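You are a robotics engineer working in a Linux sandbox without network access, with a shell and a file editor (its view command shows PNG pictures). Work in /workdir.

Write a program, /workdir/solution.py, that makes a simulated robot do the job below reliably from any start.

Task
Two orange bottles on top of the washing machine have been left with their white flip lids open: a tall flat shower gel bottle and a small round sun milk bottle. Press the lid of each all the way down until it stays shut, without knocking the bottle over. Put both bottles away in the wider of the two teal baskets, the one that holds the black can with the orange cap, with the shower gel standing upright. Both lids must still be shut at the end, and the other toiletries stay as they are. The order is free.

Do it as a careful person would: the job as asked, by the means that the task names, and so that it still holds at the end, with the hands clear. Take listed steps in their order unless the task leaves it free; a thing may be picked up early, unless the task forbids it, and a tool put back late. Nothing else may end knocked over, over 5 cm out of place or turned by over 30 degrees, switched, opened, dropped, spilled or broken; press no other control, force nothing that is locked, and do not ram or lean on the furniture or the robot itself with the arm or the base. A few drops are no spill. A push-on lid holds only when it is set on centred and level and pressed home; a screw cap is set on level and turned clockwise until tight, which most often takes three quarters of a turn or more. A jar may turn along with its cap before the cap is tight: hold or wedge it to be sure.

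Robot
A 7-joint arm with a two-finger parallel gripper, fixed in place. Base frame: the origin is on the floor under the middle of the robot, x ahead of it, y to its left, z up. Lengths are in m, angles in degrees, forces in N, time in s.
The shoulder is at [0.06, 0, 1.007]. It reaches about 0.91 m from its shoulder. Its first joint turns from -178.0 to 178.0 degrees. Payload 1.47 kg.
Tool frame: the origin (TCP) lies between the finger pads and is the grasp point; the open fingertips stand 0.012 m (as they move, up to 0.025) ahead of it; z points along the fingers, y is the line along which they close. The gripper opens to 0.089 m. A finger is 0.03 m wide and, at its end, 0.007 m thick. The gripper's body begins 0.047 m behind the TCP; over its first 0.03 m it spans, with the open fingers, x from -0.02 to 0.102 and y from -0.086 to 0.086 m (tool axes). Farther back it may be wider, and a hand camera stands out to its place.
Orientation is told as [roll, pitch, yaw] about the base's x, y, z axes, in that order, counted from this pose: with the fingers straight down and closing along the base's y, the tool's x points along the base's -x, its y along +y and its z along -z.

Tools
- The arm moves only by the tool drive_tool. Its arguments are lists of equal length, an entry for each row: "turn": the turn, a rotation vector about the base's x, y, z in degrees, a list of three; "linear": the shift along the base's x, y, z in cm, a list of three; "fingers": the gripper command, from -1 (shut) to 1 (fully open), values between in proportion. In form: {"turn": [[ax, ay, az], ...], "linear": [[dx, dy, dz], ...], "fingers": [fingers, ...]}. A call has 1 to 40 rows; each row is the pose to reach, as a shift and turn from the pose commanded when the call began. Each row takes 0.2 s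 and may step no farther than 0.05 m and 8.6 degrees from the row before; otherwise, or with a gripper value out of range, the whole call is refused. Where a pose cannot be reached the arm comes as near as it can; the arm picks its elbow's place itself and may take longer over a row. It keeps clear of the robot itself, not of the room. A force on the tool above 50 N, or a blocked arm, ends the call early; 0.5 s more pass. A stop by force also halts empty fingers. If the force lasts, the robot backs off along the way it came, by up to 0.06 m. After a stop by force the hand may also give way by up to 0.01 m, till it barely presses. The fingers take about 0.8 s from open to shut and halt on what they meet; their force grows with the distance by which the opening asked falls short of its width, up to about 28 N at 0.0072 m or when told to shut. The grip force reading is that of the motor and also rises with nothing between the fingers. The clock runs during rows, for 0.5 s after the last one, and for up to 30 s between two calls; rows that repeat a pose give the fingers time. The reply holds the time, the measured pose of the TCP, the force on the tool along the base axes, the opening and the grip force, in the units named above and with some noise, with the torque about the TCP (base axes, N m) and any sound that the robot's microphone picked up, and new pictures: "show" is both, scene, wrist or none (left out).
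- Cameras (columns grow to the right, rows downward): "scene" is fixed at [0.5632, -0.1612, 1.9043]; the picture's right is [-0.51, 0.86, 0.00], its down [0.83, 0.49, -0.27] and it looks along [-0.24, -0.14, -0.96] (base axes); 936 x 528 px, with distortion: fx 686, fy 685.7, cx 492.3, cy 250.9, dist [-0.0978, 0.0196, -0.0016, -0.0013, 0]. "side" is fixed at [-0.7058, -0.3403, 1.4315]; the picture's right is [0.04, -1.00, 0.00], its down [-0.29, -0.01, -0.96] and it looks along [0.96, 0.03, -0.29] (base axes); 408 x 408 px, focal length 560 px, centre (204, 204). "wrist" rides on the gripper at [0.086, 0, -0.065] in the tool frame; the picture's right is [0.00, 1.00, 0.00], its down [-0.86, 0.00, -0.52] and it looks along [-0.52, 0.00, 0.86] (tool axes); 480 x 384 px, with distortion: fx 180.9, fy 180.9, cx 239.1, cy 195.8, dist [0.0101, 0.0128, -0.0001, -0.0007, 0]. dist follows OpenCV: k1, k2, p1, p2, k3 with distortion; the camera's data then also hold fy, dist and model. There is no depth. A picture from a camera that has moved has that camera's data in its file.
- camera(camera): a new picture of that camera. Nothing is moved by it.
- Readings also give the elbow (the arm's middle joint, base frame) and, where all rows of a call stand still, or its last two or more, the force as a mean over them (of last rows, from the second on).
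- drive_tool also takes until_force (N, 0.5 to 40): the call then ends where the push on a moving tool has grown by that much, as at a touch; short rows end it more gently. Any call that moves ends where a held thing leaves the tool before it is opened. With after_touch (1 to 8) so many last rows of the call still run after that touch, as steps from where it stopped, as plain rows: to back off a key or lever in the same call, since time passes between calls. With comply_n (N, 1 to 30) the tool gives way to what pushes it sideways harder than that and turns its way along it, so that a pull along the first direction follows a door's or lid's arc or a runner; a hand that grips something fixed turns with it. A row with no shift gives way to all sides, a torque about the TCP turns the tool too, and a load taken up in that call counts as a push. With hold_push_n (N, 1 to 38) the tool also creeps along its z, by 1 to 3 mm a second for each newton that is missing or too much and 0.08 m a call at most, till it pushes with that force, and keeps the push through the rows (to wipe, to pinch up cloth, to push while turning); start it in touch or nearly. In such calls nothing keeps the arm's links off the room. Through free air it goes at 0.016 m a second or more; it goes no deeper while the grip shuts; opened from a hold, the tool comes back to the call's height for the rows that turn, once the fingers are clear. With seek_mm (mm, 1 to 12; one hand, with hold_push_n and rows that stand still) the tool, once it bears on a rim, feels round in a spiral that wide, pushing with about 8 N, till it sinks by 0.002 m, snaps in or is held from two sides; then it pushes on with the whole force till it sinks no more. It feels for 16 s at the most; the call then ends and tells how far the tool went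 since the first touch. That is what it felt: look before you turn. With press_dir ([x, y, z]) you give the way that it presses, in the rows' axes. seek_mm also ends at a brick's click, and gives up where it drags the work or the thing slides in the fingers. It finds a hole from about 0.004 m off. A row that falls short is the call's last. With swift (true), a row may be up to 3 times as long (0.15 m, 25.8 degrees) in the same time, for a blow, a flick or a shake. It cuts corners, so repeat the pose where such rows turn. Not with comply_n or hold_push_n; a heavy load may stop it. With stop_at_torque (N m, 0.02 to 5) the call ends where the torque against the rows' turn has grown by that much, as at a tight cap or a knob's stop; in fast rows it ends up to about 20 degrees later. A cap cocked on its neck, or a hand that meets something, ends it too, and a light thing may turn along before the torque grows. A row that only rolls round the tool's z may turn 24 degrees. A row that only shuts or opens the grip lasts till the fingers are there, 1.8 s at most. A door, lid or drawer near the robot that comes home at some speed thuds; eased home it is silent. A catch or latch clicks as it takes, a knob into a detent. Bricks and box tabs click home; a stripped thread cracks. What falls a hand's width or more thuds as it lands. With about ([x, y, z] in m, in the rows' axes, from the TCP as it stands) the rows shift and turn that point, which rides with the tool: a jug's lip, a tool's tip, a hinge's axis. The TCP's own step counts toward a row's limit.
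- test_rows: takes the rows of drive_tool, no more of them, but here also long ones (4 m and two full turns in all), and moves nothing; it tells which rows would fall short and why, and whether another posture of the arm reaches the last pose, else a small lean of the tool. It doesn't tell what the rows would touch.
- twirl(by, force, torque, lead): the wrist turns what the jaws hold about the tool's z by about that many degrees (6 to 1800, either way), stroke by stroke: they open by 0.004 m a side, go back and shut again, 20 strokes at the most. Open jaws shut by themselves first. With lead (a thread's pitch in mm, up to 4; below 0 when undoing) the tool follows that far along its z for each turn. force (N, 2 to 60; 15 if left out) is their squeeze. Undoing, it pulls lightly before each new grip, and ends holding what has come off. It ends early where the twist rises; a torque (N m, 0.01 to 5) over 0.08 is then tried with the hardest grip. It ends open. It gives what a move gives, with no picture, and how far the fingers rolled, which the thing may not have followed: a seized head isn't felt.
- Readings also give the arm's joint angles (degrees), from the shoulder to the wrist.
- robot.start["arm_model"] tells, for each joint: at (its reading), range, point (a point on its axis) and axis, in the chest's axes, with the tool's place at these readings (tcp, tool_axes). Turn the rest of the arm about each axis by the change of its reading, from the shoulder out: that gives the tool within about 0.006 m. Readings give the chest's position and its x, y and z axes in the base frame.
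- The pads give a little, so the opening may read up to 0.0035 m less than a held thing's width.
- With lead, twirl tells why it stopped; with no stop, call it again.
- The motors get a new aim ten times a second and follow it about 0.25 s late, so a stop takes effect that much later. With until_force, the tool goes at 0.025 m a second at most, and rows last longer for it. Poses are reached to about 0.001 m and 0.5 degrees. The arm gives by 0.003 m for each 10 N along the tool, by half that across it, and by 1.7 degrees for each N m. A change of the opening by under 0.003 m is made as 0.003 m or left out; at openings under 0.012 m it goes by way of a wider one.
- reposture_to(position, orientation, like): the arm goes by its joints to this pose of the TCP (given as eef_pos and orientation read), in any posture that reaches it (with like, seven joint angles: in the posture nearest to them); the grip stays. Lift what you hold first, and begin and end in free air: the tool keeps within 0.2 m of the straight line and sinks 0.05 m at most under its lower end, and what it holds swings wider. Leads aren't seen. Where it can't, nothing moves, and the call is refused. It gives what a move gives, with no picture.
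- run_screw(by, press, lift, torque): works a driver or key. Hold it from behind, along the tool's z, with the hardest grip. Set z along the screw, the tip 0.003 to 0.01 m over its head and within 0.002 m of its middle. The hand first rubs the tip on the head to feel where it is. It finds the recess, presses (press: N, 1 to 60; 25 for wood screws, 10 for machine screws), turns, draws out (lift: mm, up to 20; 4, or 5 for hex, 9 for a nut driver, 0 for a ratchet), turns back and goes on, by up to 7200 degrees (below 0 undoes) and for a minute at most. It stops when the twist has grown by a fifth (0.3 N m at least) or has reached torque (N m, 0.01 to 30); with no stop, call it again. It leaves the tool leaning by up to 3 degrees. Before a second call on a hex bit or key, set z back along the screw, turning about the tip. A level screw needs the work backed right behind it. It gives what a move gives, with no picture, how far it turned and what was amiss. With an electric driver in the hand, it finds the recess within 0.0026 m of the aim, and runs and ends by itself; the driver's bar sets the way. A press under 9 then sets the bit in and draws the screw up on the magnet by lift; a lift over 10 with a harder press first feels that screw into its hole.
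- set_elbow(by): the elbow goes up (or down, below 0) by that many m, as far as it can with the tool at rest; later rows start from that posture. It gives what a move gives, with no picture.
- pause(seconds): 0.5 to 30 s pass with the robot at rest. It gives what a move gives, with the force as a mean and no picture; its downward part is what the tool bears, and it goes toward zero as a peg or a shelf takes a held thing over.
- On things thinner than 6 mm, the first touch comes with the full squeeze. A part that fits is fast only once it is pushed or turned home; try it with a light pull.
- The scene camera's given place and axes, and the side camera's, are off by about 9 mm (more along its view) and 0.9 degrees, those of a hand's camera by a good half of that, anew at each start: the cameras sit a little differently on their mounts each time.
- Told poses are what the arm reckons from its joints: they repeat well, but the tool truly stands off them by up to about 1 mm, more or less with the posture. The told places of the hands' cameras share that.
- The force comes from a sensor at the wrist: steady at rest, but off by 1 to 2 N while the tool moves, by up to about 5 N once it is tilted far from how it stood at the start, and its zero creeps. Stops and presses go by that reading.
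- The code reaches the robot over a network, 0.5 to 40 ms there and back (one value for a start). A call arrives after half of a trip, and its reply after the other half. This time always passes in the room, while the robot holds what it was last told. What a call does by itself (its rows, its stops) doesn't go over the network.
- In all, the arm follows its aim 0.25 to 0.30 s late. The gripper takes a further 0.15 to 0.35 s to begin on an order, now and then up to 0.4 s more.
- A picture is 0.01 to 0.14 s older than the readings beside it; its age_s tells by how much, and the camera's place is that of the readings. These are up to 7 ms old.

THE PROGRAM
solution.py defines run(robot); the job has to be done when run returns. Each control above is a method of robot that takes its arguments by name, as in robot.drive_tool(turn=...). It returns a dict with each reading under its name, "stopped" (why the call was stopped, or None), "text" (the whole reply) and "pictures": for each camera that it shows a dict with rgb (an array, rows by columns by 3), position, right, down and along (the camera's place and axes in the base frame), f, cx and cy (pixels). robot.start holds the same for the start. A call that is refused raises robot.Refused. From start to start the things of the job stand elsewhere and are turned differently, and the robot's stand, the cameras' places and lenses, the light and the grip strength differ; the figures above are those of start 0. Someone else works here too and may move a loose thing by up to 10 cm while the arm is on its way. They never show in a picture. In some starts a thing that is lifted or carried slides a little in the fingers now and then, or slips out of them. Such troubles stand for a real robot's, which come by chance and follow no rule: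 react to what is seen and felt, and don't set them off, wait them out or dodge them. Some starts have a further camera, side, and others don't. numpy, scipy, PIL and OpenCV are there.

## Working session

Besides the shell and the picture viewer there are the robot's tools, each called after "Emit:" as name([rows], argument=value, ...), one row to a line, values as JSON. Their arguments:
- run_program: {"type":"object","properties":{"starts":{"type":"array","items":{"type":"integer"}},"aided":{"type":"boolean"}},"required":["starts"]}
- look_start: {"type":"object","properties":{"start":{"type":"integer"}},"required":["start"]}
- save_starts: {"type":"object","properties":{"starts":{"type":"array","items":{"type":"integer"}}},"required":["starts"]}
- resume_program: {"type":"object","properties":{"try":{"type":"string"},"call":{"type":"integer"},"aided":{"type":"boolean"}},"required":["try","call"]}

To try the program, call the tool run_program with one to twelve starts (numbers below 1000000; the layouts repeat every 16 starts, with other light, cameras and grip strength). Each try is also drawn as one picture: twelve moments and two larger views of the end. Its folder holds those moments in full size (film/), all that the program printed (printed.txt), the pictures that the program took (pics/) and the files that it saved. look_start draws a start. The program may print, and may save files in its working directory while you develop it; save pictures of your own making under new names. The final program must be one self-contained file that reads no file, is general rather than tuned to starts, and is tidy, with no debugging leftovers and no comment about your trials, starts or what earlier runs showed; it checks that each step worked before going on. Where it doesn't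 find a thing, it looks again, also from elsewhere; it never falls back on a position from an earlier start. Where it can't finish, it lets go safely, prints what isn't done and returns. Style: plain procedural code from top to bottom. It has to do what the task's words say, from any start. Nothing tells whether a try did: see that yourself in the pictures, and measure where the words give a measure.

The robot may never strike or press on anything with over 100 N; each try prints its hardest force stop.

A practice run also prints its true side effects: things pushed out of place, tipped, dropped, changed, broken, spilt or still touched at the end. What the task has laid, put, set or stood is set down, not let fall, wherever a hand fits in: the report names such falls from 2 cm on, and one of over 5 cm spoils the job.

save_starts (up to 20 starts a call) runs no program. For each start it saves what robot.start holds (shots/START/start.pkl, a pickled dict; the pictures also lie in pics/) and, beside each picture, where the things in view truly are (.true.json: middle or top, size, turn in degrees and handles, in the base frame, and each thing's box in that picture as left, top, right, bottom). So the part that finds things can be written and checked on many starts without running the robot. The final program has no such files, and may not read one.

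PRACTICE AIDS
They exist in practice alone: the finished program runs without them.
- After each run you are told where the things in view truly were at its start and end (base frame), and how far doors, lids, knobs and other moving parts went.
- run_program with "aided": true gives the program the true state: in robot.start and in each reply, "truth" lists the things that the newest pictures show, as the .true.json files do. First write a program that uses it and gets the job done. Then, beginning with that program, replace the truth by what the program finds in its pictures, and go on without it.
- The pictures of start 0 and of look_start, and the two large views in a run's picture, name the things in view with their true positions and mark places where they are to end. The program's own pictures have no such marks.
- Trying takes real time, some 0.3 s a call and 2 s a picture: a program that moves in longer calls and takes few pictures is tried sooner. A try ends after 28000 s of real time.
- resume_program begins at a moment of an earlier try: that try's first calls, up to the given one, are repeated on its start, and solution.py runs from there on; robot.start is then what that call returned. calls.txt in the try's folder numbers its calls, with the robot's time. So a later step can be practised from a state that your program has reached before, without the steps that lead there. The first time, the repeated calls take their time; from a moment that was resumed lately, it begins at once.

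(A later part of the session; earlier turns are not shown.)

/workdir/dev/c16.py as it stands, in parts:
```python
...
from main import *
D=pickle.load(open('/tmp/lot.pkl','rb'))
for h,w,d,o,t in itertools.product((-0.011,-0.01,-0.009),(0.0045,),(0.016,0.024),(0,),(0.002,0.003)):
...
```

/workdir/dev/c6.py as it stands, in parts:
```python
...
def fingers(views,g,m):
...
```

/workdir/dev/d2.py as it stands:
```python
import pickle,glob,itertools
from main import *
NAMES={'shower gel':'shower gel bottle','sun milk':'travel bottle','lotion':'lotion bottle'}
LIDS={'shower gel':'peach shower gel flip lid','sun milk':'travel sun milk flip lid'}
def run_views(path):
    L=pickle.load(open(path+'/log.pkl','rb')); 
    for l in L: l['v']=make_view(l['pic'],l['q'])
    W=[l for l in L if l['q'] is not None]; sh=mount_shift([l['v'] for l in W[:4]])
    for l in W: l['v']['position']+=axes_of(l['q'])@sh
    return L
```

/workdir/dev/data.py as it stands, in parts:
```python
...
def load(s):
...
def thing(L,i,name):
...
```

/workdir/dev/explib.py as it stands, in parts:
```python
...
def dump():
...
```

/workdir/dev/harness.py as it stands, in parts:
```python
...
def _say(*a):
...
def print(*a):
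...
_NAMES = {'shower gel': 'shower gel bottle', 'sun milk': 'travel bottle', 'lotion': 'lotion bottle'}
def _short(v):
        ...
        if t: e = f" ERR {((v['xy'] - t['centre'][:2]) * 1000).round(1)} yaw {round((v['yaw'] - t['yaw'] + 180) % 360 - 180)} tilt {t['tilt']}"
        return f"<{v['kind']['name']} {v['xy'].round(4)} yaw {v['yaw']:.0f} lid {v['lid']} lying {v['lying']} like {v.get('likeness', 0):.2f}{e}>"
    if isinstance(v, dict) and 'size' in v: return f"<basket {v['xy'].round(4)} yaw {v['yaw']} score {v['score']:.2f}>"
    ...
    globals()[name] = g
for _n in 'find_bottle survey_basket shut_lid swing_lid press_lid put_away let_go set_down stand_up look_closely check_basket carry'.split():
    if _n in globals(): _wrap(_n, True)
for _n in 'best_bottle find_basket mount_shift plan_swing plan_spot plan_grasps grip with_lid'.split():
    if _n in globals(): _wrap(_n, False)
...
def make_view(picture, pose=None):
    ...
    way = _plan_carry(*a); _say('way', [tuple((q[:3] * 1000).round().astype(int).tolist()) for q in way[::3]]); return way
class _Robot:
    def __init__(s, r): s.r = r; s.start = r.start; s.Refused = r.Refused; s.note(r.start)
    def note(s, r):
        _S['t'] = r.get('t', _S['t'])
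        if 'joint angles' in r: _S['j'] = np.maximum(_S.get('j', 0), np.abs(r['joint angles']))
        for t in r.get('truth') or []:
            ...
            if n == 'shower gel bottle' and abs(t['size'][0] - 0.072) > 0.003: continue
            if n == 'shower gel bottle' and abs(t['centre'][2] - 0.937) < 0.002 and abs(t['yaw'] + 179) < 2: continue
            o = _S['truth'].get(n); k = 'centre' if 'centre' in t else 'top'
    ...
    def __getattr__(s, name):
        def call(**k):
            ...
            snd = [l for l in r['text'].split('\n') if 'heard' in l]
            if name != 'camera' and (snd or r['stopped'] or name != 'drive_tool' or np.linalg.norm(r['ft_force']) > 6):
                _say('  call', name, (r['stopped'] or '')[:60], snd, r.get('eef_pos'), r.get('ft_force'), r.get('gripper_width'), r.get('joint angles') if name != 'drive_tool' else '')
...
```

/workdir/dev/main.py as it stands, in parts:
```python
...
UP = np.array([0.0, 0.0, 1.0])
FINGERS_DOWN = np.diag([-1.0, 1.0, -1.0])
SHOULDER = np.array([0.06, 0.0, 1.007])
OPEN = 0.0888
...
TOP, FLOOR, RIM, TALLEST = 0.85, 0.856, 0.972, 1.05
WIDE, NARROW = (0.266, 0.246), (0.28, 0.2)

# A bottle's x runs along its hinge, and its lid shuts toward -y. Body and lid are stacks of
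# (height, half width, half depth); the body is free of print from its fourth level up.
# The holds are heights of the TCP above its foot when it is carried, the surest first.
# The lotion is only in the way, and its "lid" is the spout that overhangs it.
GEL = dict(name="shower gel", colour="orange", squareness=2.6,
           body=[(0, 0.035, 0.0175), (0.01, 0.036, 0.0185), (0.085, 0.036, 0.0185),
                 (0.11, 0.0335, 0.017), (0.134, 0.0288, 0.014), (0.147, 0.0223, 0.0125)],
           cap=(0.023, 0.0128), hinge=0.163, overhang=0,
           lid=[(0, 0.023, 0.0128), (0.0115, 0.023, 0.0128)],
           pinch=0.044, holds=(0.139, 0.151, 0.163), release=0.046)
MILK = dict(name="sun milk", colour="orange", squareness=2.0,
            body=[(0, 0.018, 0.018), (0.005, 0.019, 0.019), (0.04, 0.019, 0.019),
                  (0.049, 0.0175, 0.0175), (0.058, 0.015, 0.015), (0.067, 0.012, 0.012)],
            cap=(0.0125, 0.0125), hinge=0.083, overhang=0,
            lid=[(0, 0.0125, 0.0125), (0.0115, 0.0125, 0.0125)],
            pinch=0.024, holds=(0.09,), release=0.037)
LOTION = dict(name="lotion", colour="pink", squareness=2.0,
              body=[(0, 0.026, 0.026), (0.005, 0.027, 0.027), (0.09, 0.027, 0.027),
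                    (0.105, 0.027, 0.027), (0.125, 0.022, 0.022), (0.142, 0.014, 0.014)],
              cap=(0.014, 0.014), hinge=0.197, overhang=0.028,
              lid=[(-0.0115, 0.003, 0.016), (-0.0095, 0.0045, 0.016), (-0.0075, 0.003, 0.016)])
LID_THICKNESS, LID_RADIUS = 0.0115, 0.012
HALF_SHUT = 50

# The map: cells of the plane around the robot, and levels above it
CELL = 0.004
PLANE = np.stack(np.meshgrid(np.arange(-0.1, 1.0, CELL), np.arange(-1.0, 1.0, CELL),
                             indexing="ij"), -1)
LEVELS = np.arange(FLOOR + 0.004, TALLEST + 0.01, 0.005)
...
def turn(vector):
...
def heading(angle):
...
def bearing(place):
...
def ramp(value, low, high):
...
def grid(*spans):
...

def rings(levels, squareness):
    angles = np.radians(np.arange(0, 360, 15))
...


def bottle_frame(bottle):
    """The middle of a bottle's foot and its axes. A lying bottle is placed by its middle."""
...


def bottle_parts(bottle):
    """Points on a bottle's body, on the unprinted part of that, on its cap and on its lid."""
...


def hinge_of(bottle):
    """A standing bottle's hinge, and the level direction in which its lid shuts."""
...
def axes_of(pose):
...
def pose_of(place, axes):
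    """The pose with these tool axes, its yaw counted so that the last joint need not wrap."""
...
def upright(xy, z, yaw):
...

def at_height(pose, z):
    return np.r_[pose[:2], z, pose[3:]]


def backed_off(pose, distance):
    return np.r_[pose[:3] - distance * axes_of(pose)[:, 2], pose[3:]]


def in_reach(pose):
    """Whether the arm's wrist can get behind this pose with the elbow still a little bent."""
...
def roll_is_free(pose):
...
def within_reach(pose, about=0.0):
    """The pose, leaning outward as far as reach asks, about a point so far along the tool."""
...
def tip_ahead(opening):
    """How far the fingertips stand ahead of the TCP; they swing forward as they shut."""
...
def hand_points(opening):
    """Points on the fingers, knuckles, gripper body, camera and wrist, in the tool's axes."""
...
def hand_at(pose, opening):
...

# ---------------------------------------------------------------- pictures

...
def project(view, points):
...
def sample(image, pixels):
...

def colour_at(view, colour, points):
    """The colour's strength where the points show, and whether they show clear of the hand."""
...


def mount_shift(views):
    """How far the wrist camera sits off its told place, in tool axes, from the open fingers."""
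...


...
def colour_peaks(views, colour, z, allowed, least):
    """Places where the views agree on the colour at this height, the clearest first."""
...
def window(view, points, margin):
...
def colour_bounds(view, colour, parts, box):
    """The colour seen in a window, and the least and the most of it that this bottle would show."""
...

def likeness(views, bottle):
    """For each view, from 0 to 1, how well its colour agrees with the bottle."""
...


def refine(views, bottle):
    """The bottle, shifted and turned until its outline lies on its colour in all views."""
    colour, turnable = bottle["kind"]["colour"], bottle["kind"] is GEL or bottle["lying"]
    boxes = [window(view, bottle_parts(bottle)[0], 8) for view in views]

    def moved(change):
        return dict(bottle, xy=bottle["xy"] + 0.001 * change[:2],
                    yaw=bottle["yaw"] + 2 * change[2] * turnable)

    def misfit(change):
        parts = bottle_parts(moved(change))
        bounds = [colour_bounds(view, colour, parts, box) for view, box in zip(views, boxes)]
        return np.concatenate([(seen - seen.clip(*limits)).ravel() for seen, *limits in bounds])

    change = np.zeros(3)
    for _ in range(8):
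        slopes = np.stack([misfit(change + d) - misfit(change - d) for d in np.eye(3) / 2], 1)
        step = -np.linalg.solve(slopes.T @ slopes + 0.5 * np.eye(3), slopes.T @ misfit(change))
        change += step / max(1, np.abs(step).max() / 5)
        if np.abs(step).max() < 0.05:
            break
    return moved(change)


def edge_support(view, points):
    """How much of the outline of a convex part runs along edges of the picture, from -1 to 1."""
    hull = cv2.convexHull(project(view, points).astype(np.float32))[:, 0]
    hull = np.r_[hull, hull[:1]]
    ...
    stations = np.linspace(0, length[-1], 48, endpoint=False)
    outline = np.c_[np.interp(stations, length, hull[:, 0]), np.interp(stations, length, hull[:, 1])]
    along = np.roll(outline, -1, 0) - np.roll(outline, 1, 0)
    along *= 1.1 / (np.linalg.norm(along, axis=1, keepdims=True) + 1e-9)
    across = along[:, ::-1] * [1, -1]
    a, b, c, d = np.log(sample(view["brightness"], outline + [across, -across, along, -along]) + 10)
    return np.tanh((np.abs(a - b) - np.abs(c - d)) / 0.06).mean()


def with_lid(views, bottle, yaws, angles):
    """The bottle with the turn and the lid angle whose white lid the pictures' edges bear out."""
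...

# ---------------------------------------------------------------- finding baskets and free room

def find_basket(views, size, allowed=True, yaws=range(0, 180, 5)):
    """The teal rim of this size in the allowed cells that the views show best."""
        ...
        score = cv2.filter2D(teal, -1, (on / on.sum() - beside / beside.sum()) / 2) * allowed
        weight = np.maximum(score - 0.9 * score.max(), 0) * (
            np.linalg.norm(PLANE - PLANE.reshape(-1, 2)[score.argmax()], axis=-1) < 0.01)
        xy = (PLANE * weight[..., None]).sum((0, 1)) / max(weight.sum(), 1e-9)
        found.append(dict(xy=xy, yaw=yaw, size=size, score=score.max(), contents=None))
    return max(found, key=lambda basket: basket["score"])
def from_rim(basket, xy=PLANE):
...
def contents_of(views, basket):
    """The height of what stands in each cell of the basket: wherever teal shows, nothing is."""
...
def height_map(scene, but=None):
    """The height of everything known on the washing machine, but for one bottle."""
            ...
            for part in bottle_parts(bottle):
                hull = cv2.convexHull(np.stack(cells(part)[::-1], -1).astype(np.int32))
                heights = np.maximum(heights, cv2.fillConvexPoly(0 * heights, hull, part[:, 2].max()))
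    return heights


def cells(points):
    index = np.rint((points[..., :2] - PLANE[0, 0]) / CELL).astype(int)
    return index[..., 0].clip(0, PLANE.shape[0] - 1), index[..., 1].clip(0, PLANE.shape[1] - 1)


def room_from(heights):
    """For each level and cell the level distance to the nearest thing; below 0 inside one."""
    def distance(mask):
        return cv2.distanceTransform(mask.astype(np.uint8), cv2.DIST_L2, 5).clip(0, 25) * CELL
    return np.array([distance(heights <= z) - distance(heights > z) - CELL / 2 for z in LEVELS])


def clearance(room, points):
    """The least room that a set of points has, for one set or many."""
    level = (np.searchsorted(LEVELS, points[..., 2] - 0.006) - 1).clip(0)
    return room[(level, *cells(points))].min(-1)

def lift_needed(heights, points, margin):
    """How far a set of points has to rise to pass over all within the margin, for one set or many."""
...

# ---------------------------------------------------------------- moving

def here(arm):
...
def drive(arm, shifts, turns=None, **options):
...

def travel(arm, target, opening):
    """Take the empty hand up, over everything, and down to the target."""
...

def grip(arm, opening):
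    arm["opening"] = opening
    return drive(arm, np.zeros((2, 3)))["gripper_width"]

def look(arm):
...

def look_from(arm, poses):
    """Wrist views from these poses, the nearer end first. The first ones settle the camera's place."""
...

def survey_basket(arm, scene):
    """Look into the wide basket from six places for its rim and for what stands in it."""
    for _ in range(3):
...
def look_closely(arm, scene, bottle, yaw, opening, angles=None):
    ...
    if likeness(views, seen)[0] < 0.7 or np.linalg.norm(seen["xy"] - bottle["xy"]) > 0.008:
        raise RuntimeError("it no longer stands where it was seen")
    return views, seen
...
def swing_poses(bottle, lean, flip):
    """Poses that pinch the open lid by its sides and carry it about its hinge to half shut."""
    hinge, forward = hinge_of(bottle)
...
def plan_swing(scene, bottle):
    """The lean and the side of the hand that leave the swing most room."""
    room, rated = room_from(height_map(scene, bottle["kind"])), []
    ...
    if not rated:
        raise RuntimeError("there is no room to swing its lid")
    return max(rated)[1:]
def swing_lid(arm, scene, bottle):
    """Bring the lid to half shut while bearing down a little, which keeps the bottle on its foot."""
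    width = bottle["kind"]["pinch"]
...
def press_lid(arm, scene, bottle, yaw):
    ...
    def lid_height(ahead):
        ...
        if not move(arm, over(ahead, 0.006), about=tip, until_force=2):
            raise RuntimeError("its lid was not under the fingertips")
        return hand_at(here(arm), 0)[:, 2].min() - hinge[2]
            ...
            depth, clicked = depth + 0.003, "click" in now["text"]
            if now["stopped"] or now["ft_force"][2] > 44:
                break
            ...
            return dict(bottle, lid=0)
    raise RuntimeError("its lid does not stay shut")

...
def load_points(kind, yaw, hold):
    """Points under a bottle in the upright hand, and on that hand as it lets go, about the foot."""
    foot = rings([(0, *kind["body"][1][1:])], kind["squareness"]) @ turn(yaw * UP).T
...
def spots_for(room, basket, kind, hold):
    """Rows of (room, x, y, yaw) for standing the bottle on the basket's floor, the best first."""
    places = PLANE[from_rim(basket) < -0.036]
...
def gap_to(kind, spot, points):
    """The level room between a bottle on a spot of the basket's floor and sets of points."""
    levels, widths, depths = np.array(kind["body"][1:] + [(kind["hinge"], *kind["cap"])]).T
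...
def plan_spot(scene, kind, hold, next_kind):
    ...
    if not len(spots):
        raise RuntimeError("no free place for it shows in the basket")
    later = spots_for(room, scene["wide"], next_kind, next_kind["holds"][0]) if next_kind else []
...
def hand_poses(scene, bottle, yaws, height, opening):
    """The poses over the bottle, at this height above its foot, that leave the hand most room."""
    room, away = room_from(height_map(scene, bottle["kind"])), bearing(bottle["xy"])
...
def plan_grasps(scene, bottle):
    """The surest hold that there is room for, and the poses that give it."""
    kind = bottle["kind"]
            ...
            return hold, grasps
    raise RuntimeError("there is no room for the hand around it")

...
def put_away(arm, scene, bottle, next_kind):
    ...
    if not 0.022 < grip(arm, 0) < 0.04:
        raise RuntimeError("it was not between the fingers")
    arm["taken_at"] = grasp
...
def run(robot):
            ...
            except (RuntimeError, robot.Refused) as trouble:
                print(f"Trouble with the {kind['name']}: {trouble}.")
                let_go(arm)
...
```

View /tmp/a.png

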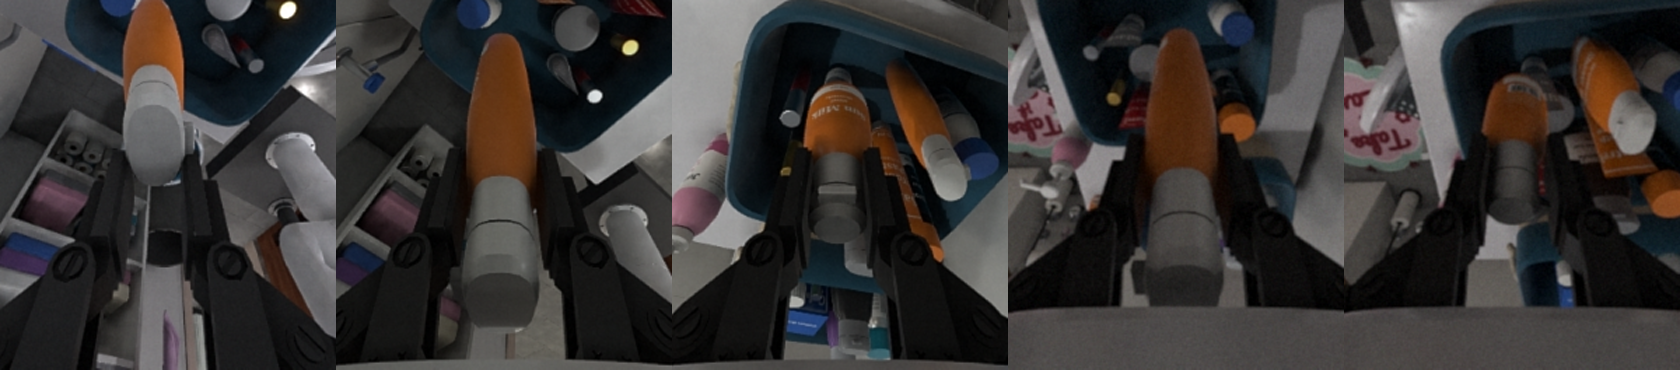

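```bash
cd /workdir/dev; sed -i "s/and abs(t\['yaw'\] + 179) < 2: continue/and min(abs(t['yaw'] + 179), abs(t['yaw'] + 173)) < 2: continue/" harness.py; cat > c21.py <<'EOF'
from d2 import *; import data
D=[]
keep=lambda v:{k:v[k] for k in v if k not in('teal',)}
for p in sorted(glob.glob('../runs/009*')+glob.glob('../runs/010*')):
    L=run_views(p); G=[l for l in L if 'look_around' in l['by']]
    for i in range(0,len(G),4):
        V=[l['v'] for l in G[i:i+4]]; T=G[i+3]['truth']
        for k in(GEL,MILK):
            t=T.get(NAMES[k['name']])
            if t and np.linalg.norm(V[0]['pose'][:2]-t['centre'][:2])<0.045 and t['centre'][2]<0.935:
                b=refine(V,dict(kind=k,xy=np.array(t['centre'][:2]),z=TOP,yaw=t['yaw'],lid=0,lying=False))
                D.append(('new',p[-7:],k['name'],[keep(v) for v in V],dict(b,kind=None),t['yaw'],T[LIDS[k['name']]]['now']))
for s in data.STARTS:
    L=data.load(s); mk=lambda tag:[make_view(l['pic'],l['q']) for l in L if l['tag']==tag]
    O=mk('gel_orbit'); S=mk('small_orbit'); sh=mount_shift(O[:4])
    for v in O+S: v['position']+=axes_of(v['pose'])@sh
    for k,V,n in((GEL,O[::2],7),(MILK,S,max([i for i,l in enumerate(L) if l['tag']=='small_orbit'],default=0))):
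        if not V: continue
        t=data.thing(L,n,NAMES[k['name']]); b=refine(V,dict(kind=k,xy=np.array(t['centre'][:2]),z=TOP,yaw=t['yaw'],lid=0,lying=False))
        D.append(('old',s,k['name'],[keep(v) for v in V],dict(b,kind=None),t['yaw'],100))
pickle.dump(D,open('/tmp/lid.pkl','wb')); print(len(D))
EOF
python c21.py; cat > c22.py <<'EOF'
from d2 import *
D=pickle.load(open('/tmp/lid.pkl','rb')); K={k['name']:k for k in(GEL,MILK)}
for src,s,n,V,b,ty,tl in sorted(D,key=lambda d:(d[2],d[0])):
    b['kind']=k=K[n]; Y=b['yaw']+(np.array([0,180]) if k is GEL else np.arange(0,360,4)); out=[]
    for a in(0,50,80,100,115):
        S=np.array([np.mean([edge_support(v,bottle_parts(dict(b,yaw=y,lid=a))[3]) for v in V]) for y in Y]); out.append(f'{a}:{S.max():.2f}@{round((Y[S.argmax()]-ty+180)%360-180)}')
    print(src,s,n[:6],round(tl),*out)
EOF
python c22.py
```

```text
50
new _start2 shower 100 0:0.32@-1 50:0.22@179 80:0.40@-1 100:0.45@-1 115:0.29@-1
new start11 shower 100 0:0.31@2 50:0.12@2 80:0.34@2 100:0.42@2 115:0.29@2
new start13 shower 100 0:0.35@2 50:0.12@2 80:0.41@2 100:0.52@2 115:0.29@2
new start15 shower 100 0:0.28@0 50:-0.00@0 80:0.29@0 100:0.49@0 115:0.28@0
new start16 shower 100 0:0.28@3 50:0.26@3 80:0.29@3 100:0.43@3 115:0.35@3
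new start17 shower 100 0:0.38@-1 50:0.04@179 80:0.32@-1 100:0.58@-1 115:0.33@-1
new _start5 shower 100 0:0.20@3 50:0.14@3 80:0.35@3 100:0.44@3 115:0.19@3
new _start8 shower 100 0:0.19@-2 50:0.16@178 80:0.53@-2 100:0.46@-2 115:0.24@-2
new _start8 shower 0 0:0.17@-3 50:0.14@-3 80:-0.03@177 100:0.09@-3 115:0.07@177
new _start8 shower 0 0:0.32@-2 50:0.13@-2 80:0.10@178 100:0.19@-2 115:0.08@-2
new _start8 shower 0 0:0.21@-4 50:0.06@-4 80:0.10@176 100:0.17@176 115:0.14@176
new _start9 shower 100 0:0.23@0 50:0.16@180 80:0.47@0 100:0.47@0 115:0.27@0
old 0 shower 100 0:0.13@4 50:0.14@-176 80:0.33@4 100:0.40@4 115:0.24@4
old 1 shower 100 0:0.23@-1 50:0.03@-1 80:0.53@-1 100:0.60@-1 115:0.38@-1
old 2 shower 100 0:0.36@-1 50:0.19@-1 80:0.34@-1 100:0.40@-1 115:0.19@-1
old 3 shower 100 0:0.18@-6 50:0.06@174 80:0.26@-6 100:0.23@-6 115:0.13@-6
old 4 shower 100 0:0.40@-2 50:0.10@-2 80:0.32@-2 100:0.57@-2 115:0.40@-2
old 5 shower 100 0:0.19@0 50:0.12@0 80:0.43@0 100:0.50@0 115:0.31@0
old 6 shower 100 0:0.25@-3 50:0.17@177 80:0.29@-3 100:0.35@-3 115:0.25@-3
old 7 shower 100 0:0.33@4 50:0.19@-176 80:0.34@4 100:0.44@4 115:0.18@4
old 8 shower 100 0:0.20@-2 50:0.18@-2 80:0.32@-2 100:0.37@-2 115:0.22@-2
old 9 shower 100 0:0.24@0 50:0.19@0 80:0.40@0 100:0.48@0 115:0.21@0
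old 10 shower 100 0:0.33@-2 50:0.17@-2 80:0.45@-2 100:0.51@-2 115:0.33@-2
old 11 shower 100 0:0.30@0 50:0.09@0 80:0.37@0 100:0.57@0 115:0.22@0
old 12 shower 100 0:0.31@-3 50:0.17@177 80:0.37@-3 100:0.49@-3 115:0.26@-3
new _start2 sun mi 100 0:0.42@36 50:0.27@-108 80:0.33@-116 100:0.48@0 115:0.18@112
new start11 sun mi 100 0:0.35@56 50:0.23@8 80:0.30@4 100:0.53@0 115:0.24@4
new start13 sun mi 100 0:0.23@28 50:0.28@148 80:0.27@0 100:0.35@0 115:0.16@0
new start16 sun mi 100 0:0.31@56 50:0.15@-68 80:0.35@4 100:0.60@0 115:0.34@0
new start17 sun mi 100 0:0.38@0 50:0.31@4 80:0.39@0 100:0.57@0 115:0.29@0
new _start5 sun mi 100 0:0.31@44 50:0.23@-8 80:0.23@-4 100:0.26@0 115:0.14@-120
new _start5 sun mi 100 0:0.34@20 50:0.21@-8 80:0.25@-4 100:0.28@0 115:0.15@-136
new _start5 sun mi 100 0:0.32@36 50:0.22@-56 80:0.25@0 100:0.21@4 115:0.18@-120
new _start5 sun mi 100 0:0.31@36 50:0.20@-8 80:0.27@0 100:0.28@0 115:0.17@-120
new _start8 sun mi 100 0:0.24@4 50:0.17@-76 80:0.22@-108 100:0.43@-4 115:0.50@0
new _start8 sun mi 40 0:0.33@0 50:0.48@-12 80:0.25@-128 100:0.27@-120 115:0.24@-136
new _start9 sun mi 100 0:0.27@0 50:0.20@80 80:0.23@0 100:0.54@0 115:0.36@0
old 0 sun mi 100 0:0.27@24 50:0.14@168 80:0.41@4 100:0.62@0 115:0.34@-4
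old 1 sun mi 100 0:0.27@0 50:0.25@-116 80:0.36@0 100:0.43@0 115:0.26@0
old 2 sun mi 100 0:0.38@52 50:0.43@-96 80:0.66@96 100:0.33@-128 115:0.31@-124
old 3 sun mi 100 0:0.15@0 50:0.18@60 80:0.32@-8 100:0.33@-4 115:0.16@148
old 4 sun mi 100 0:0.26@12 50:0.20@-140 80:0.31@0 100:0.49@0 115:0.17@4
old 5 sun mi 100 0:0.16@24 50:0.15@108 80:0.33@0 100:0.52@0 115:0.22@132
old 6 sun mi 100 0:0.29@28 50:0.14@68 80:0.34@0 100:0.48@4 115:0.23@0
old 7 sun mi 100 0:0.31@36 50:0.14@-44 80:0.38@0 100:0.57@0 115:0.32@0
old 8 sun mi 100 0:0.21@0 50:0.13@92 80:0.32@-8 100:0.40@-4 115:0.32@0
old 9 sun mi 100 0:0.31@12 50:0.16@-4 80:0.26@8 100:0.39@0 115:0.27@0
old 10 sun mi 100 0:0.17@44 50:0.13@-96 80:0.29@0 100:0.43@0 115:0.17@0
old 11 sun mi 100 0:0.16@56 50:0.14@-116 80:0.50@0 100:0.51@0 115:0.27@0
old 12 sun mi 100 0:0.19@0 50:0.20@4 80:0.33@-4 100:0.48@0 115:0.20@-4
```

```bash
cd /workdir/dev; cat > c23.py <<'EOF'
from d2 import *; from mont import mont
D=pickle.load(open('/tmp/lid.pkl','rb')); K={k['name']:k for k in(GEL,MILK)}; ims=[]
pick=[('new','_start5','sun milk',100),('new','_start8','sun milk',100),('old',2,'sun milk',100),('old',3,'sun milk',100),('new','_start8','shower gel',100),('new','_start8','shower gel',0)]
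for p in pick:
    src,s,n,V,b,ty,tl=[d for d in D if d[:3]==p[:3] and abs(d[6]-p[3])<2][0]; b['kind']=k=K[n]
    for v in V:
        c=np.r_[b['xy'],TOP+k['hinge']]; sc=np.linalg.norm(v['position']-c)/181*(2300 if k is MILK else 1700)
        im=cv2.resize(v['rgb'],None,fx=sc,fy=sc,interpolation=cv2.INTER_CUBIC)
        ims.append(cv2.getRectSubPix(im,(180,180),tuple(map(float,sc*project(v,c)))))
mont(ims,8,'/tmp/a.png')
EOF
python c23.py
```

```text
(no output)
```

View /tmp/a.png

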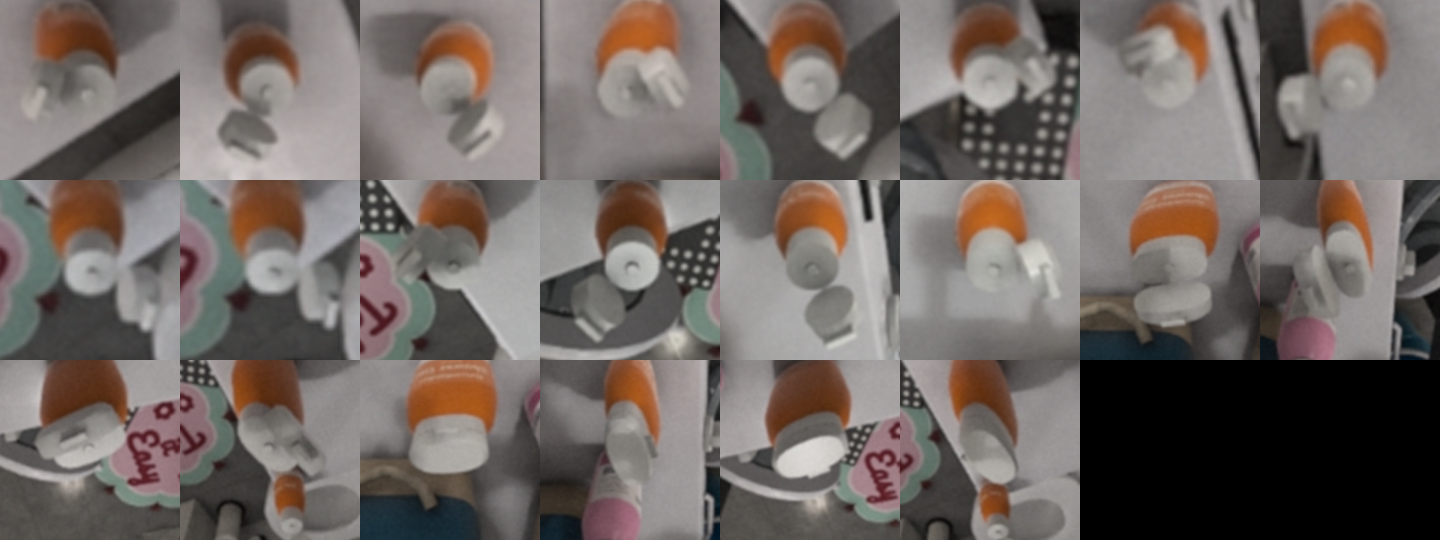

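```bash
cd /workdir/dev; cat > c24.py <<'EOF'
from d2 import *
from scipy.optimize import minimize
D=[d for d in pickle.load(open('/tmp/lid.pkl','rb')) if d[:3]!=('old',2,'sun milk')]; K={k['name']:k for k in(GEL,MILK)}
for d in D:
    d[4]['kind']=K[d[2]]; d[4]['each']=[refine([v],d[4])['xy'] for v in d[3]]
def lidpts(k,p,xy,yaw,a):
    w,dp,lo,hi,R,H,off,tab,tw,th=np.array(p)/1000
    P=np.r_[rings([(lo,w,dp),(hi,w,dp)],k['squareness']),grid([-tw,tw],[-dp-tab],[th,th+0.002])]-[0,off,0]
    return (P@turn([-a,0,0]).T+[0,R,H])@turn(yaw*UP).T+[*xy,TOP]
for k,p0 in((GEL,[23,12.8,0,11.5,12,163,12,0,5,1]),(MILK,[12.5,12.5,0,11.5,12,83,12,0,5,1])):
    S=[d for d in D if d[2]==k['name']]
    for each in(0,1):
        f=lambda p:-np.mean([edge_support(v,lidpts(k,p,d[4]['each'][i] if each else d[4]['xy'],d[5],d[6])) for d in S for i,v in enumerate(d[3])])
        p=np.array(p0,float); best=f(p); s0=best
        for step in(1.5,1,1,0.5,0.5):
            for i in range(10):
                for sg in(1,-1):
                    while True:
                        q=p.copy(); q[i]+=sg*step; e=f(q)
                        if e<best-0.001: p,best=q,e
                        else: break
        print(k['name'],each,round(s0,3),round(best,3),p)
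EOF
time python c24.py
```

```text
shower gel 0 -0.455 -0.668 [ 22.   10.3  -1.   10.5  12.  161.5  12.    1.    5.    1. ]
shower gel 1 -0.363 -0.52 [ 22.    9.8   0.   11.5  12.  162.   12.    1.5   5.    1. ]
sun milk 0 -0.44 -0.527 [11.5 11.5  0.  10.  12.  82.  12.   1.   6.5  1. ]
sun milk 1 -0.409 -0.555 [11.5 11.   0.   8.5 12.  84.5 12.  -1.   7.  -0.5]
real	0m23.535s
user	0m22.128s
sys	0m0.582s
```

```bash
cd /workdir/dev; cat > c25.py <<'EOF'
from d2 import *
D=[d for d in pickle.load(open('/tmp/lid.pkl','rb')) if d[:3]!=('old',2,'sun milk')]
GEL.update(lid=[(-0.001,0.022,0.0105),(0.0105,0.022,0.0105)],overhang=-0.001)
MILK.update(lid=[(0,0.0115,0.0115),(0.01,0.0115,0.0115)],overhang=-0.0005)
K={k['name']:k for k in(GEL,MILK)}
for src,s,n,V,b,ty,tl in sorted(D,key=lambda d:(d[2],d[0])):
    b['kind']=k=K[n]; Y=b['yaw']+(np.array([0,180]) if k is GEL else np.arange(0,360,4)); out=[]
    for a in(0,50,100):
        S=np.array([np.mean([edge_support(v,bottle_parts(dict(b,yaw=y,lid=a))[3]) for v in V]) for y in Y]); E=(Y-ty+180)%360-180; out.append(f'{a}:{S.max():.2f}@{round(E[S.argmax()])}')
    if src=='new' or k is MILK: print(src,s,n[:6],round(tl),*out,f'other {S[np.abs(E)>25].max():.2f}')
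EOF
python c25.py
```

```text
new _start2 shower 100 0:0.36@179 50:0.29@179 100:0.65@-1 other -0.03
new start11 shower 100 0:0.31@-178 50:0.16@-178 100:0.68@2 other 0.10
new start13 shower 100 0:0.30@-178 50:0.18@2 100:0.67@2 other 0.13
new start15 shower 100 0:0.27@-180 50:0.07@0 100:0.71@0 other 0.11
new start16 shower 100 0:0.30@-177 50:0.15@3 100:0.55@3 other 0.01
new start17 shower 100 0:0.31@-1 50:0.07@-1 100:0.75@-1 other 0.18
new _start5 shower 100 0:0.31@-177 50:0.25@3 100:0.63@3 other 0.07
new _start8 shower 100 0:0.15@-2 50:0.20@-2 100:0.58@-2 other 0.20
new _start8 shower 0 0:0.45@177 50:0.13@177 100:0.17@-3 other 0.03
new _start8 shower 0 0:0.44@178 50:0.05@178 100:0.24@-2 other 0.07
new _start8 shower 0 0:0.49@176 50:0.06@176 100:0.14@176 other 0.14
new _start9 shower 100 0:0.30@180 50:0.17@180 100:0.76@0 other 0.04
new _start2 sun mi 100 0:0.50@-152 50:0.16@-4 100:0.54@4 other 0.23
new start11 sun mi 100 0:0.38@172 50:0.21@-180 100:0.57@0 other 0.11
new start13 sun mi 100 0:0.27@-164 50:0.32@148 100:0.33@-4 other 0.14
new start16 sun mi 100 0:0.35@108 50:0.18@68 100:0.56@0 other 0.17
new start17 sun mi 100 0:0.38@168 50:0.29@-148 100:0.72@0 other 0.19
new _start5 sun mi 100 0:0.34@32 50:0.18@-8 100:0.41@0 other 0.20
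new _start5 sun mi 100 0:0.35@16 50:0.15@-12 100:0.40@0 other 0.21
new _start5 sun mi 100 0:0.38@32 50:0.17@-48 100:0.36@0 other 0.23
new _start5 sun mi 100 0:0.34@64 50:0.16@-4 100:0.39@0 other 0.20
new _start8 sun mi 100 0:0.25@92 50:0.16@148 100:0.42@4 other 0.29
new _start8 sun mi 40 0:0.40@-4 50:0.52@-16 100:0.32@-108 other 0.32
new _start9 sun mi 100 0:0.27@52 50:0.20@12 100:0.53@0 other 0.14
old 0 sun mi 100 0:0.29@140 50:0.21@92 100:0.63@0 other 0.14
old 1 sun mi 100 0:0.37@-168 50:0.25@-112 100:0.57@0 other 0.23
old 3 sun mi 100 0:0.20@-156 50:0.13@176 100:0.47@0 other 0.15
old 4 sun mi 100 0:0.35@-180 50:0.18@-148 100:0.51@-4 other 0.17
old 5 sun mi 100 0:0.20@172 50:0.16@124 100:0.58@0 other 0.13
old 6 sun mi 100 0:0.32@-92 50:0.14@168 100:0.59@0 other 0.20
old 7 sun mi 100 0:0.37@-80 50:0.17@-116 100:0.63@0 other 0.20
old 8 sun mi 100 0:0.19@104 50:0.20@88 100:0.43@0 other 0.13
old 9 sun mi 100 0:0.29@-116 50:0.21@-88 100:0.51@0 other 0.19
old 10 sun mi 100 0:0.27@12 50:0.12@-100 100:0.58@0 other 0.14
old 11 sun mi 100 0:0.20@-168 50:0.12@-112 100:0.69@0 other 0.13
old 12 sun mi 100 0:0.30@132 50:0.18@-56 100:0.57@0 other 0.24
```

```bash
cd /workdir/dev; cat > c26.py <<'EOF'
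from d2 import *
D=[]
for p in sorted(glob.glob('../runs/009*')+glob.glob('../runs/010*')):
    L=run_views(p); t=[l['truth']['lotion bottle'] for l in L if 'lotion bottle' in l['truth']][0]
    A=[l['v'] for l in L if 'look_around' in l['by']][:4]; B=[l['v'] for l in L if 'survey_basket' in l['by']][:6]
    for V in(A,B):
        b=refine(V,dict(kind=LOTION,xy=np.array(t['centre'][:2]),z=TOP,yaw=0,lid=0,lying=False)); D.append((p[-7:],V,b,((b['xy']-t['centre'][:2])*1000).round(1)))
D+=[(i,O[::2],b,0) for i,(O,b,t,p) in enumerate(pickle.load(open('/tmp/lot.pkl','rb')))]
def kind(p):
    h,t,w,w2,d,o=np.array(p)/1000; return dict(LOTION,lid=[(h-t,w2,d),(h,w,d),(h+t,w2,d)],overhang=o)
Y=np.arange(0,360,6)
f=lambda p:-np.mean([edge_support(v,bottle_parts(dict(b,kind=kind(p),yaw=250))[3]) for _,V,b,_ in D for v in V])
p=np.array([-9.5,2,4.5,3,16,28]); best=f(p); print(best)
for step in(1,1,0.5):
    for i in range(6):
        for sg in(1,-1):
            while True:
                q=p.copy(); q[i]+=sg*step; e=f(q)
                if e<best-0.001: p,best=q,e
                else: break
print(p,best)
for n,V,b,e in D:
    E=np.array([[edge_support(v,bottle_parts(dict(b,kind=kind(p),yaw=y))[3]) for v in V] for y in Y]); S=E.mean(1)
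    print(n,len(V),e,Y[S.argmax()],S[np.abs(Y-250)<10].max().round(2),S[np.abs(Y-250)>25].max().round(2),Y[np.abs(Y-250)>25][S[np.abs(Y-250)>25].argmax()],end=' | ' if len(V)==4 and isinstance(n,str) else '\n')
EOF
python c26.py
```

```text
-0.30983195
[-8.5  1.   3.5  3.5 11.5 27.5] -0.41667843
_start2 4 [1.3 3.5] 252 0.3 0.25 342 | _start2 6 [-1.1  0.5] 246 0.56 0.39 354
start11 4 [-0.2  2.1] 252 0.37 0.23 84 | start11 6 [ 0.2 -1.9] 246 0.31 0.26 324
start13 4 [-1.6  1.4] 252 0.48 0.28 162 | start13 6 [-0.7  0.1] 348 0.34 0.39 348
start15 4 [0.1 0.7] 252 0.5 0.19 192 | start15 6 [-1.  -2.4] 246 0.34 0.28 168
start16 4 [0.7 0.9] 252 0.58 0.18 108 | start16 6 [ 0.2 -3. ] 246 0.43 0.24 174
start17 4 [1.2 1.7] 252 0.54 0.23 174 | start17 6 [ 0.8 -0.5] 0 0.2 0.46 0
_start5 4 [0.1 1.3] 246 0.29 0.27 168 | _start5 6 [-2.9  1.8] 246 0.36 0.29 180
_start8 4 [0.3 1.8] 252 0.6 0.26 156 | _start8 6 [-1.1 -1.9] 156 0.29 0.29 156
_start9 4 [-1.6  1.3] 252 0.53 0.22 276 | _start9 6 [-1.8 -3.3] 6 0.26 0.39 6
0 4 0 252 0.55 0.31 174
1 4 0 246 0.52 0.22 210
2 4 0 252 0.34 0.12 336
3 4 0 252 0.46 0.25 174
4 4 0 252 0.57 0.29 276
5 4 0 252 0.36 0.2 282
6 4 0 252 0.53 0.34 174
7 4 0 252 0.43 0.25 156
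8 4 0 252 0.6 0.35 168
9 4 0 252 0.51 0.27 282
10 4 0 252 0.46 0.25 336
11 4 0 252 0.56 0.26 108
12 4 0 252 0.45 0.19 162
```

```bash
cd /workdir/dev; tail -3 ../runs/010_start15/calls.txt | cut -c1-400; grep -h "TRUTH moved" ../runs/010_*/out.txt | grep -v "shower gel\|travel" | head -5; cat > c27.py <<'EOF'
from d2 import *
for p in sorted(glob.glob('../runs/010*')):
    L=run_views(p); c=np.array([l['truth']['big teal basket']['top'][:2] for l in L if 'big teal basket' in l['truth']][0]); cn=c+[0.075,-0.3]
    sc=dict(); note_baskets(sc,[L[0]['v']]); G=[l['v'] for l in L if 'look_around' in l['by']]
    f=lambda b,c:f"{((b['xy']-c)*1000).round().astype(int)} {b['yaw']} {b['score']:.2f}"
    near=lambda b:np.linalg.norm(PLANE-b['xy'],axis=-1)<0.06
    print(p[-7:],'scene',f(sc['narrow'],cn),'| gel',f(find_basket(G[:4],NARROW,near(sc['narrow'])),cn),'| last',f(find_basket(G[-4:],NARROW,near(sc['narrow'])),cn),'|| wide',f(sc['wide'],c),f(find_basket(G[:4],WIDE,near(sc['wide'])),c))
EOF
python c27.py
```

```text
53 88.3 s camera
54 90.7 s drive_tool
55 94.9 s drive_tool
start11 scene [-21 -35] 5 0.58 | gel [-23  15] 20 0.21 | last [-11   0] 5 0.27 || wide [-21 -33] 5 0.81 [-21 -16] 95 0.21
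start13 scene [-8  0] 5 0.44 | gel [-44 -38] 100 0.30 | last [-9 -3] 5 0.28 || wide [ 0 -2] 5 0.74 [ -4 -20] 10 0.16
start15 scene [-8 12] 5 0.53 | gel [-13  -7] 0 0.23 | last [-13  -7] 0 0.23 || wide [-3 16] 5 0.72 [-17 -20] 100 0.15
start16 scene [ 1 30] 5 0.64 | gel [-9  6] 10 0.18 | last [-31  20] 15 0.10 || wide [ 1 25] 5 0.81 [-15 -18] 100 0.20
start17 scene [  4 -25] 5 0.49 | gel [-8  0] 5 0.27 | last [-20 -14] 175 0.19 || wide [  8 -18] 5 0.81 [-14 -13] 100 0.16
_start5 scene [-5 10] 5 0.53 | gel [-23  10] 20 0.22 | last [-9 -2] 5 0.32 || wide [ 3 12] 5 0.80 [ -6 -23] 5 0.19
_start8 scene [-1  1] 5 0.58 | gel [-42 -41] 100 0.25 | last [-16 -11] 5 0.21 || wide [5 4] 5 0.71 [-24 -41] 0 0.18
_start9 scene [  3 -10] 5 0.50 | gel [-20 -20] 170 0.23 | last [-11  -5] 5 0.32 || wide [ 8 -2] 5 0.60 [-10 -29] 95 0.17
```

```bash
cd /workdir/dev; cp main.py main_v1.py; python - <<'EOF'
s=open('main.py').read()
def rep(a,b,cnt=1):
    global s
    assert s.count(a)>=1,a
    s=s.replace(a,b)
def between(a,b,new):
    global s
    i=s.index(a); j=s.index(b,i) if b else len(s)
    s=s[:i]+new+s[j:]
between("# A bottle's x runs","# The map:",'''# A bottle's x runs along its hinge, and its lid shuts toward -y. Body and lid are stacks of
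# (height, half width, half depth); the body is free of print from its fourth level up.
# "holds" are heights of the TCP above its foot for carrying it, the surest first, and "handles"
# are heights at which it can be taken when it has fallen over.
# The lotion is only in the way, and its "lid" is the spout that overhangs it.
GEL = dict(name="shower gel", colour="orange", squareness=2.6,
           body=[(0, 0.035, 0.0175), (0.01, 0.036, 0.0185), (0.085, 0.036, 0.0185),
                 (0.11, 0.0335, 0.017), (0.134, 0.0288, 0.014), (0.147, 0.0223, 0.0125)],
           cap=(0.023, 0.0128), hinge=0.163, overhang=-0.001,
           lid=[(-0.001, 0.022, 0.0105), (0.0105, 0.022, 0.0105)],
           pinch=0.044, release=0.046, holds=(0.139, 0.151, 0.163), handles=(0.09, 0.12, 0.155))
MILK = dict(name="sun milk", colour="orange", squareness=2.0,
            body=[(0, 0.018, 0.018), (0.005, 0.019, 0.019), (0.04, 0.019, 0.019),
                  (0.049, 0.0175, 0.0175), (0.058, 0.015, 0.015), (0.067, 0.012, 0.012)],
            cap=(0.0125, 0.0125), hinge=0.083, overhang=-0.0005,
            lid=[(0, 0.0115, 0.0115), (0.01, 0.0115, 0.0115)],
            pinch=0.024, release=0.037, holds=(0.09,), handles=(0.035, 0.077))
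LOTION = dict(name="lotion", colour="pink", squareness=2.0,
              body=[(0, 0.026, 0.026), (0.005, 0.027, 0.027), (0.09, 0.027, 0.027),
                    (0.105, 0.027, 0.027), (0.125, 0.022, 0.022), (0.142, 0.014, 0.014)],
              cap=(0.014, 0.014), hinge=0.197, overhang=0.029,
              lid=[(-0.0095, 0.0035, 0.013), (-0.0075, 0.0035, 0.013)])
LID_THICKNESS, LID_RADIUS = 0.0115, 0.012
LID_OPEN, LID_HALF = 100, 50
# A lid that only rests on its catch stands higher than this above its hinge.
LATCHED_BELOW = 0.0132

''')
between("def bottle_frame(bottle):","def bottle_parts(bottle):",'''def standing(kind, xy, z, yaw):
    """A bottle: its middle, what it rests on, its turn, how far it tips and how its lid stands."""
    return dict(kind=kind, xy=np.array(xy, float), z=z, yaw=yaw, tip=0, lid=0, latched=False)


def size_at(kind, height):
    """The half width and half depth of a bottle at heights above its foot."""
    levels, widths, depths = np.array(kind["body"][1:] + [(kind["hinge"], *kind["cap"])]).T
    return np.interp(height, levels, widths), np.interp(height, levels, depths)


def bottle_frame(bottle):
    """The middle of a bottle's foot, and its axes."""
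    axes = turn(bottle["yaw"] * UP) @ turn([-bottle["tip"], 0, 0])
    foot = bottle["xy"] - axes[:2, 2] * bottle["kind"]["hinge"] / 2
    return np.r_[foot, bottle["z"] - axes[2, 1] * bottle["kind"]["body"][1][2]], axes


''')
rep('''def at_height(pose, z):
    return np.r_[pose[:2], z, pose[3:]]
''','''def at_height(pose, z):
    return np.r_[pose[:2], z, pose[3:]]


def raised(pose, rise):
    return at_height(pose, pose[2] + rise)
''')
between("def colour_at(view","def mount_shift(",'''def in_sight(view, pixels):
    """Whether these pixels lie in the picture and clear of the hand."""
    rows, columns = view["brightness"].shape
    if view["pose"] is not None:
        rows = project(view, view["pose"][:3] + axes_of(view["pose"]) @ [0.015, 0, 0.012])[1]
    return ((pixels > 0) & (pixels < [columns - 1, rows - 1])).all(-1)


def colour_at(view, colour, points):
    """The colour's strength where the points show, and whether they show."""
    pixels = project(view, points)
    seen = in_sight(view, pixels)
    return sample(view[colour], pixels) * seen, seen


''')
between("def refine(views, bottle):","def edge_support(",'''def refine(views, bottle):
    """The bottle, shifted and turned until its outline lies on its colour in all views."""
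    colour, tipped = bottle["kind"]["colour"], bottle["tip"] > 0
    boxes = [window(view, bottle_parts(bottle)[0], 8) for view in views]
    freedoms = np.eye(4)[:4 if tipped else 3 if bottle["kind"] is GEL else 2]

    def moved(change):
        return dict(bottle, xy=bottle["xy"] + 0.001 * change[:2], yaw=bottle["yaw"] + 2 * change[2],
                    tip=np.clip(bottle["tip"] + 2 * change[3], 0, 90))

    def misfit(change):
        parts = bottle_parts(moved(change))
        bounds = [colour_bounds(view, colour, parts, box) for view, box in zip(views, boxes)]
        return np.concatenate([(seen - seen.clip(*limits)).ravel() for seen, *limits in bounds])

    change = np.zeros(4)
    for _ in range(8):
        slopes = np.array([misfit(change + d) - misfit(change - d) for d in freedoms / 2])
        step = np.linalg.solve(slopes @ slopes.T + np.eye(len(slopes)) / 2, slopes @ misfit(change))
        change -= step @ freedoms / max(1, np.abs(step).max() / 5)
        if np.abs(step).max() < 0.05:
            break
    found = moved(change)
    return dict(found, likeness=likeness(views, found).mean())


''')
between("def with_lid(views","# ---------------------------------------------------------------- finding baskets",'''def best_lid(views, bottle, yaws, angle):
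    """The edges' best support for a lid at this angle, and the bottle's turn that gives it."""
    lids = [bottle_parts(dict(bottle, yaw=yaw, lid=angle))[3] for yaw in yaws]
    return max(zip([np.mean([edge_support(view, lid) for view in views]) for lid in lids], yaws))


def with_lid(views, bottle):
    """The bottle with its lid as the views show it; in doubt the lid is as it was last known."""
    yaws = bottle["yaw"] + np.arange(0, 360, 180 if bottle["kind"] is GEL else 3)
    options = {angle: best_lid(views, bottle, yaws, angle) for angle in (LID_OPEN, LID_HALF)}
    options[0] = 0.3, bottle["yaw"]
    lid = max(options, key=lambda angle: options[angle][0] + 0.1 * (angle == bottle["lid"]))
    return dict(bottle, lid=lid, yaw=options[lid][1], latched=bottle["latched"] and lid == 0)


def best_bottle(views, kind, allowed, z=TOP, fallen=False):
    """What looks most like this bottle in the allowed cells, or None."""
    turns = grid(range(0, 180, 30) if kind is GEL else [0], [0])
    if fallen:
        turns = grid(range(0, 360, 20), [90] if z == TOP else [25, 45, 65, 90])
    middle = z + kind["hinge"] * (0.2 if fallen else 0.55)
    found = []
    for xy in colour_peaks(views, kind["colour"], middle, allowed, 0.05)[:4]:
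        options = [dict(standing(kind, xy, z, yaw), tip=tip) for yaw, tip in turns]
        bottle = max(options, key=lambda option: likeness(views, option).mean())
        found.append(refine(views, refine(views, bottle)))
    found = [bottle for bottle in found if allowed[cells(bottle["xy"])]]
    return max(found, key=lambda bottle: bottle["likeness"], default=None)


''')
rep('''    outline = np.c_[np.interp(stations, length, hull[:, 0]), np.interp(stations, length, hull[:, 1])]
''','''    outline = np.transpose([np.interp(stations, length, side) for side in hull.T])
''')
rep('''    a, b, c, d = np.log(sample(view["brightness"], outline + [across, -across, along, -along]) + 10)
    return np.tanh((np.abs(a - b) - np.abs(c - d)) / 0.06).mean()
''','''    a, b, c, d = np.log(sample(view["brightness"], outline + [across, -across, along, -along]) + 10)
    return (np.tanh((np.abs(a - b) - np.abs(c - d)) / 0.06) * in_sight(view, outline)).mean()
''')
# cells and filled go to the geometry part
between("def cells(points):","def room_from(","")
rep('''def rings(levels, squareness):''','''def cells(points):
    index = np.rint((points[..., :2] - PLANE[0, 0]) / CELL).astype(int)
    return index[..., 0].clip(0, PLANE.shape[0] - 1), index[..., 1].clip(0, PLANE.shape[1] - 1)


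def cells_near(xy, distance):
    return np.linalg.norm(PLANE - xy, axis=-1) < distance


def cells_among(points):
    hull = cv2.convexHull(np.stack(cells(points)[::-1], -1).astype(np.int32))
    return cv2.fillConvexPoly(np.zeros(PLANE.shape[:2], np.uint8), hull, 1)


def rings(levels, squareness):''')
rep('''                hull = cv2.convexHull(np.stack(cells(part)[::-1], -1).astype(np.int32))
                heights = np.maximum(heights, cv2.fillConvexPoly(0 * heights, hull, part[:, 2].max()))
''','''                heights = np.maximum(heights, cells_among(part) * part[:, 2].max())
''')
rep('''        weight = np.maximum(score - 0.9 * score.max(), 0) * (
            np.linalg.norm(PLANE - PLANE.reshape(-1, 2)[score.argmax()], axis=-1) < 0.01)
''','''        peak = cells_near(PLANE.reshape(-1, 2)[score.argmax()], 0.01)
        weight = np.maximum(score - 0.9 * score.max(), 0) * peak
''')
between("def lift_needed(","# ---------------------------------------------------------------- moving",'''def lift_needed(heights, points):
    """How far a set of points has to rise to pass well over everything, for one set or many."""
    grown = cv2.dilate(heights, cv2.getStructuringElement(cv2.MORPH_ELLIPSE, (7, 7)))
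    return (np.maximum(grown[cells(points)] + 0.028, TOP + 0.02) - points[..., 2]).max(-1)


''')
between("def travel(arm","def grip(arm",'''def raise_elbow(arm):
    """Bring the elbow back up when it has swung out to the side."""
    joints = arm["now"]["joint angles"]
    if abs(joints[2]) > 35:
        move(arm, at_height(here(arm), max(here(arm)[2], TALLEST + 0.09)))
        pose = here(arm)
        like = [bearing(pose), joints[1], 0, joints[3], 0, joints[5], 180 + bearing(pose) - pose[5]]
        arm["now"] = arm["robot"].reposture_to(
            position=arm["now"]["eef_pos"], orientation=arm["now"]["orientation"],
            like=[float(angle) for angle in like])


def travel(arm, target, opening):
    """Take the empty hand up, over everything, and down to the target."""
    start, target = here(arm), within_reach(target)
    z = max(TALLEST + 0.015 + pose[2] - hand_at(pose, 0)[:, 2].min() for pose in (start, target))
    if start[2] < z - 0.01:
        move(arm, at_height(start, z), tolerance=0.02)
    arm["opening"] = opening
    move(arm, at_height(target, max(z, target[2])), tolerance=0.02)
    raise_elbow(arm)
    if np.linalg.norm(here(arm)[:3] - target[:3]) > 0.003:
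        move(arm, target)


''')
between("def look_from(arm",None,open('/dev/null').read())
open('main.py','w').write(s)
EOF
cat >> main.py <<'EOF'
def look_from(arm, poses):
    """Wrist views from these poses, the nearer end first. The first ones place the camera."""
    if np.abs(poses[0] - here(arm)).sum() > np.abs(poses[-1] - here(arm)).sum():
        poses = poses[::-1]
    views = []
    for pose in poses:
        travel(arm, pose, OPEN)
        views.append(look(arm))
    if arm["mount"] is None:
        arm["mount"] = mount_shift(views)
        for view in views:
            view["position"] += axes_of(view["pose"]) @ arm["mount"]
    return views


def look_around(arm, xy):
    return look_from(arm, [upright(xy, TALLEST + 0.045, bearing(xy) + roll)
                           for roll in (60, 140, 220, 300)])


def look_from_afar(arm):
    return [make_view(arm["robot"].camera(camera="scene")["pictures"]["scene"])]


# ---------------------------------------------------------------- taking stock

def sweep_places():
    return [SHOULDER[:2] + radius * heading(way * angle)[:2]
            for radius, way in ((0.55, 1), (0.38, -1)) for angle in range(-75, 80, 30)]


def survey_basket(arm, scene):
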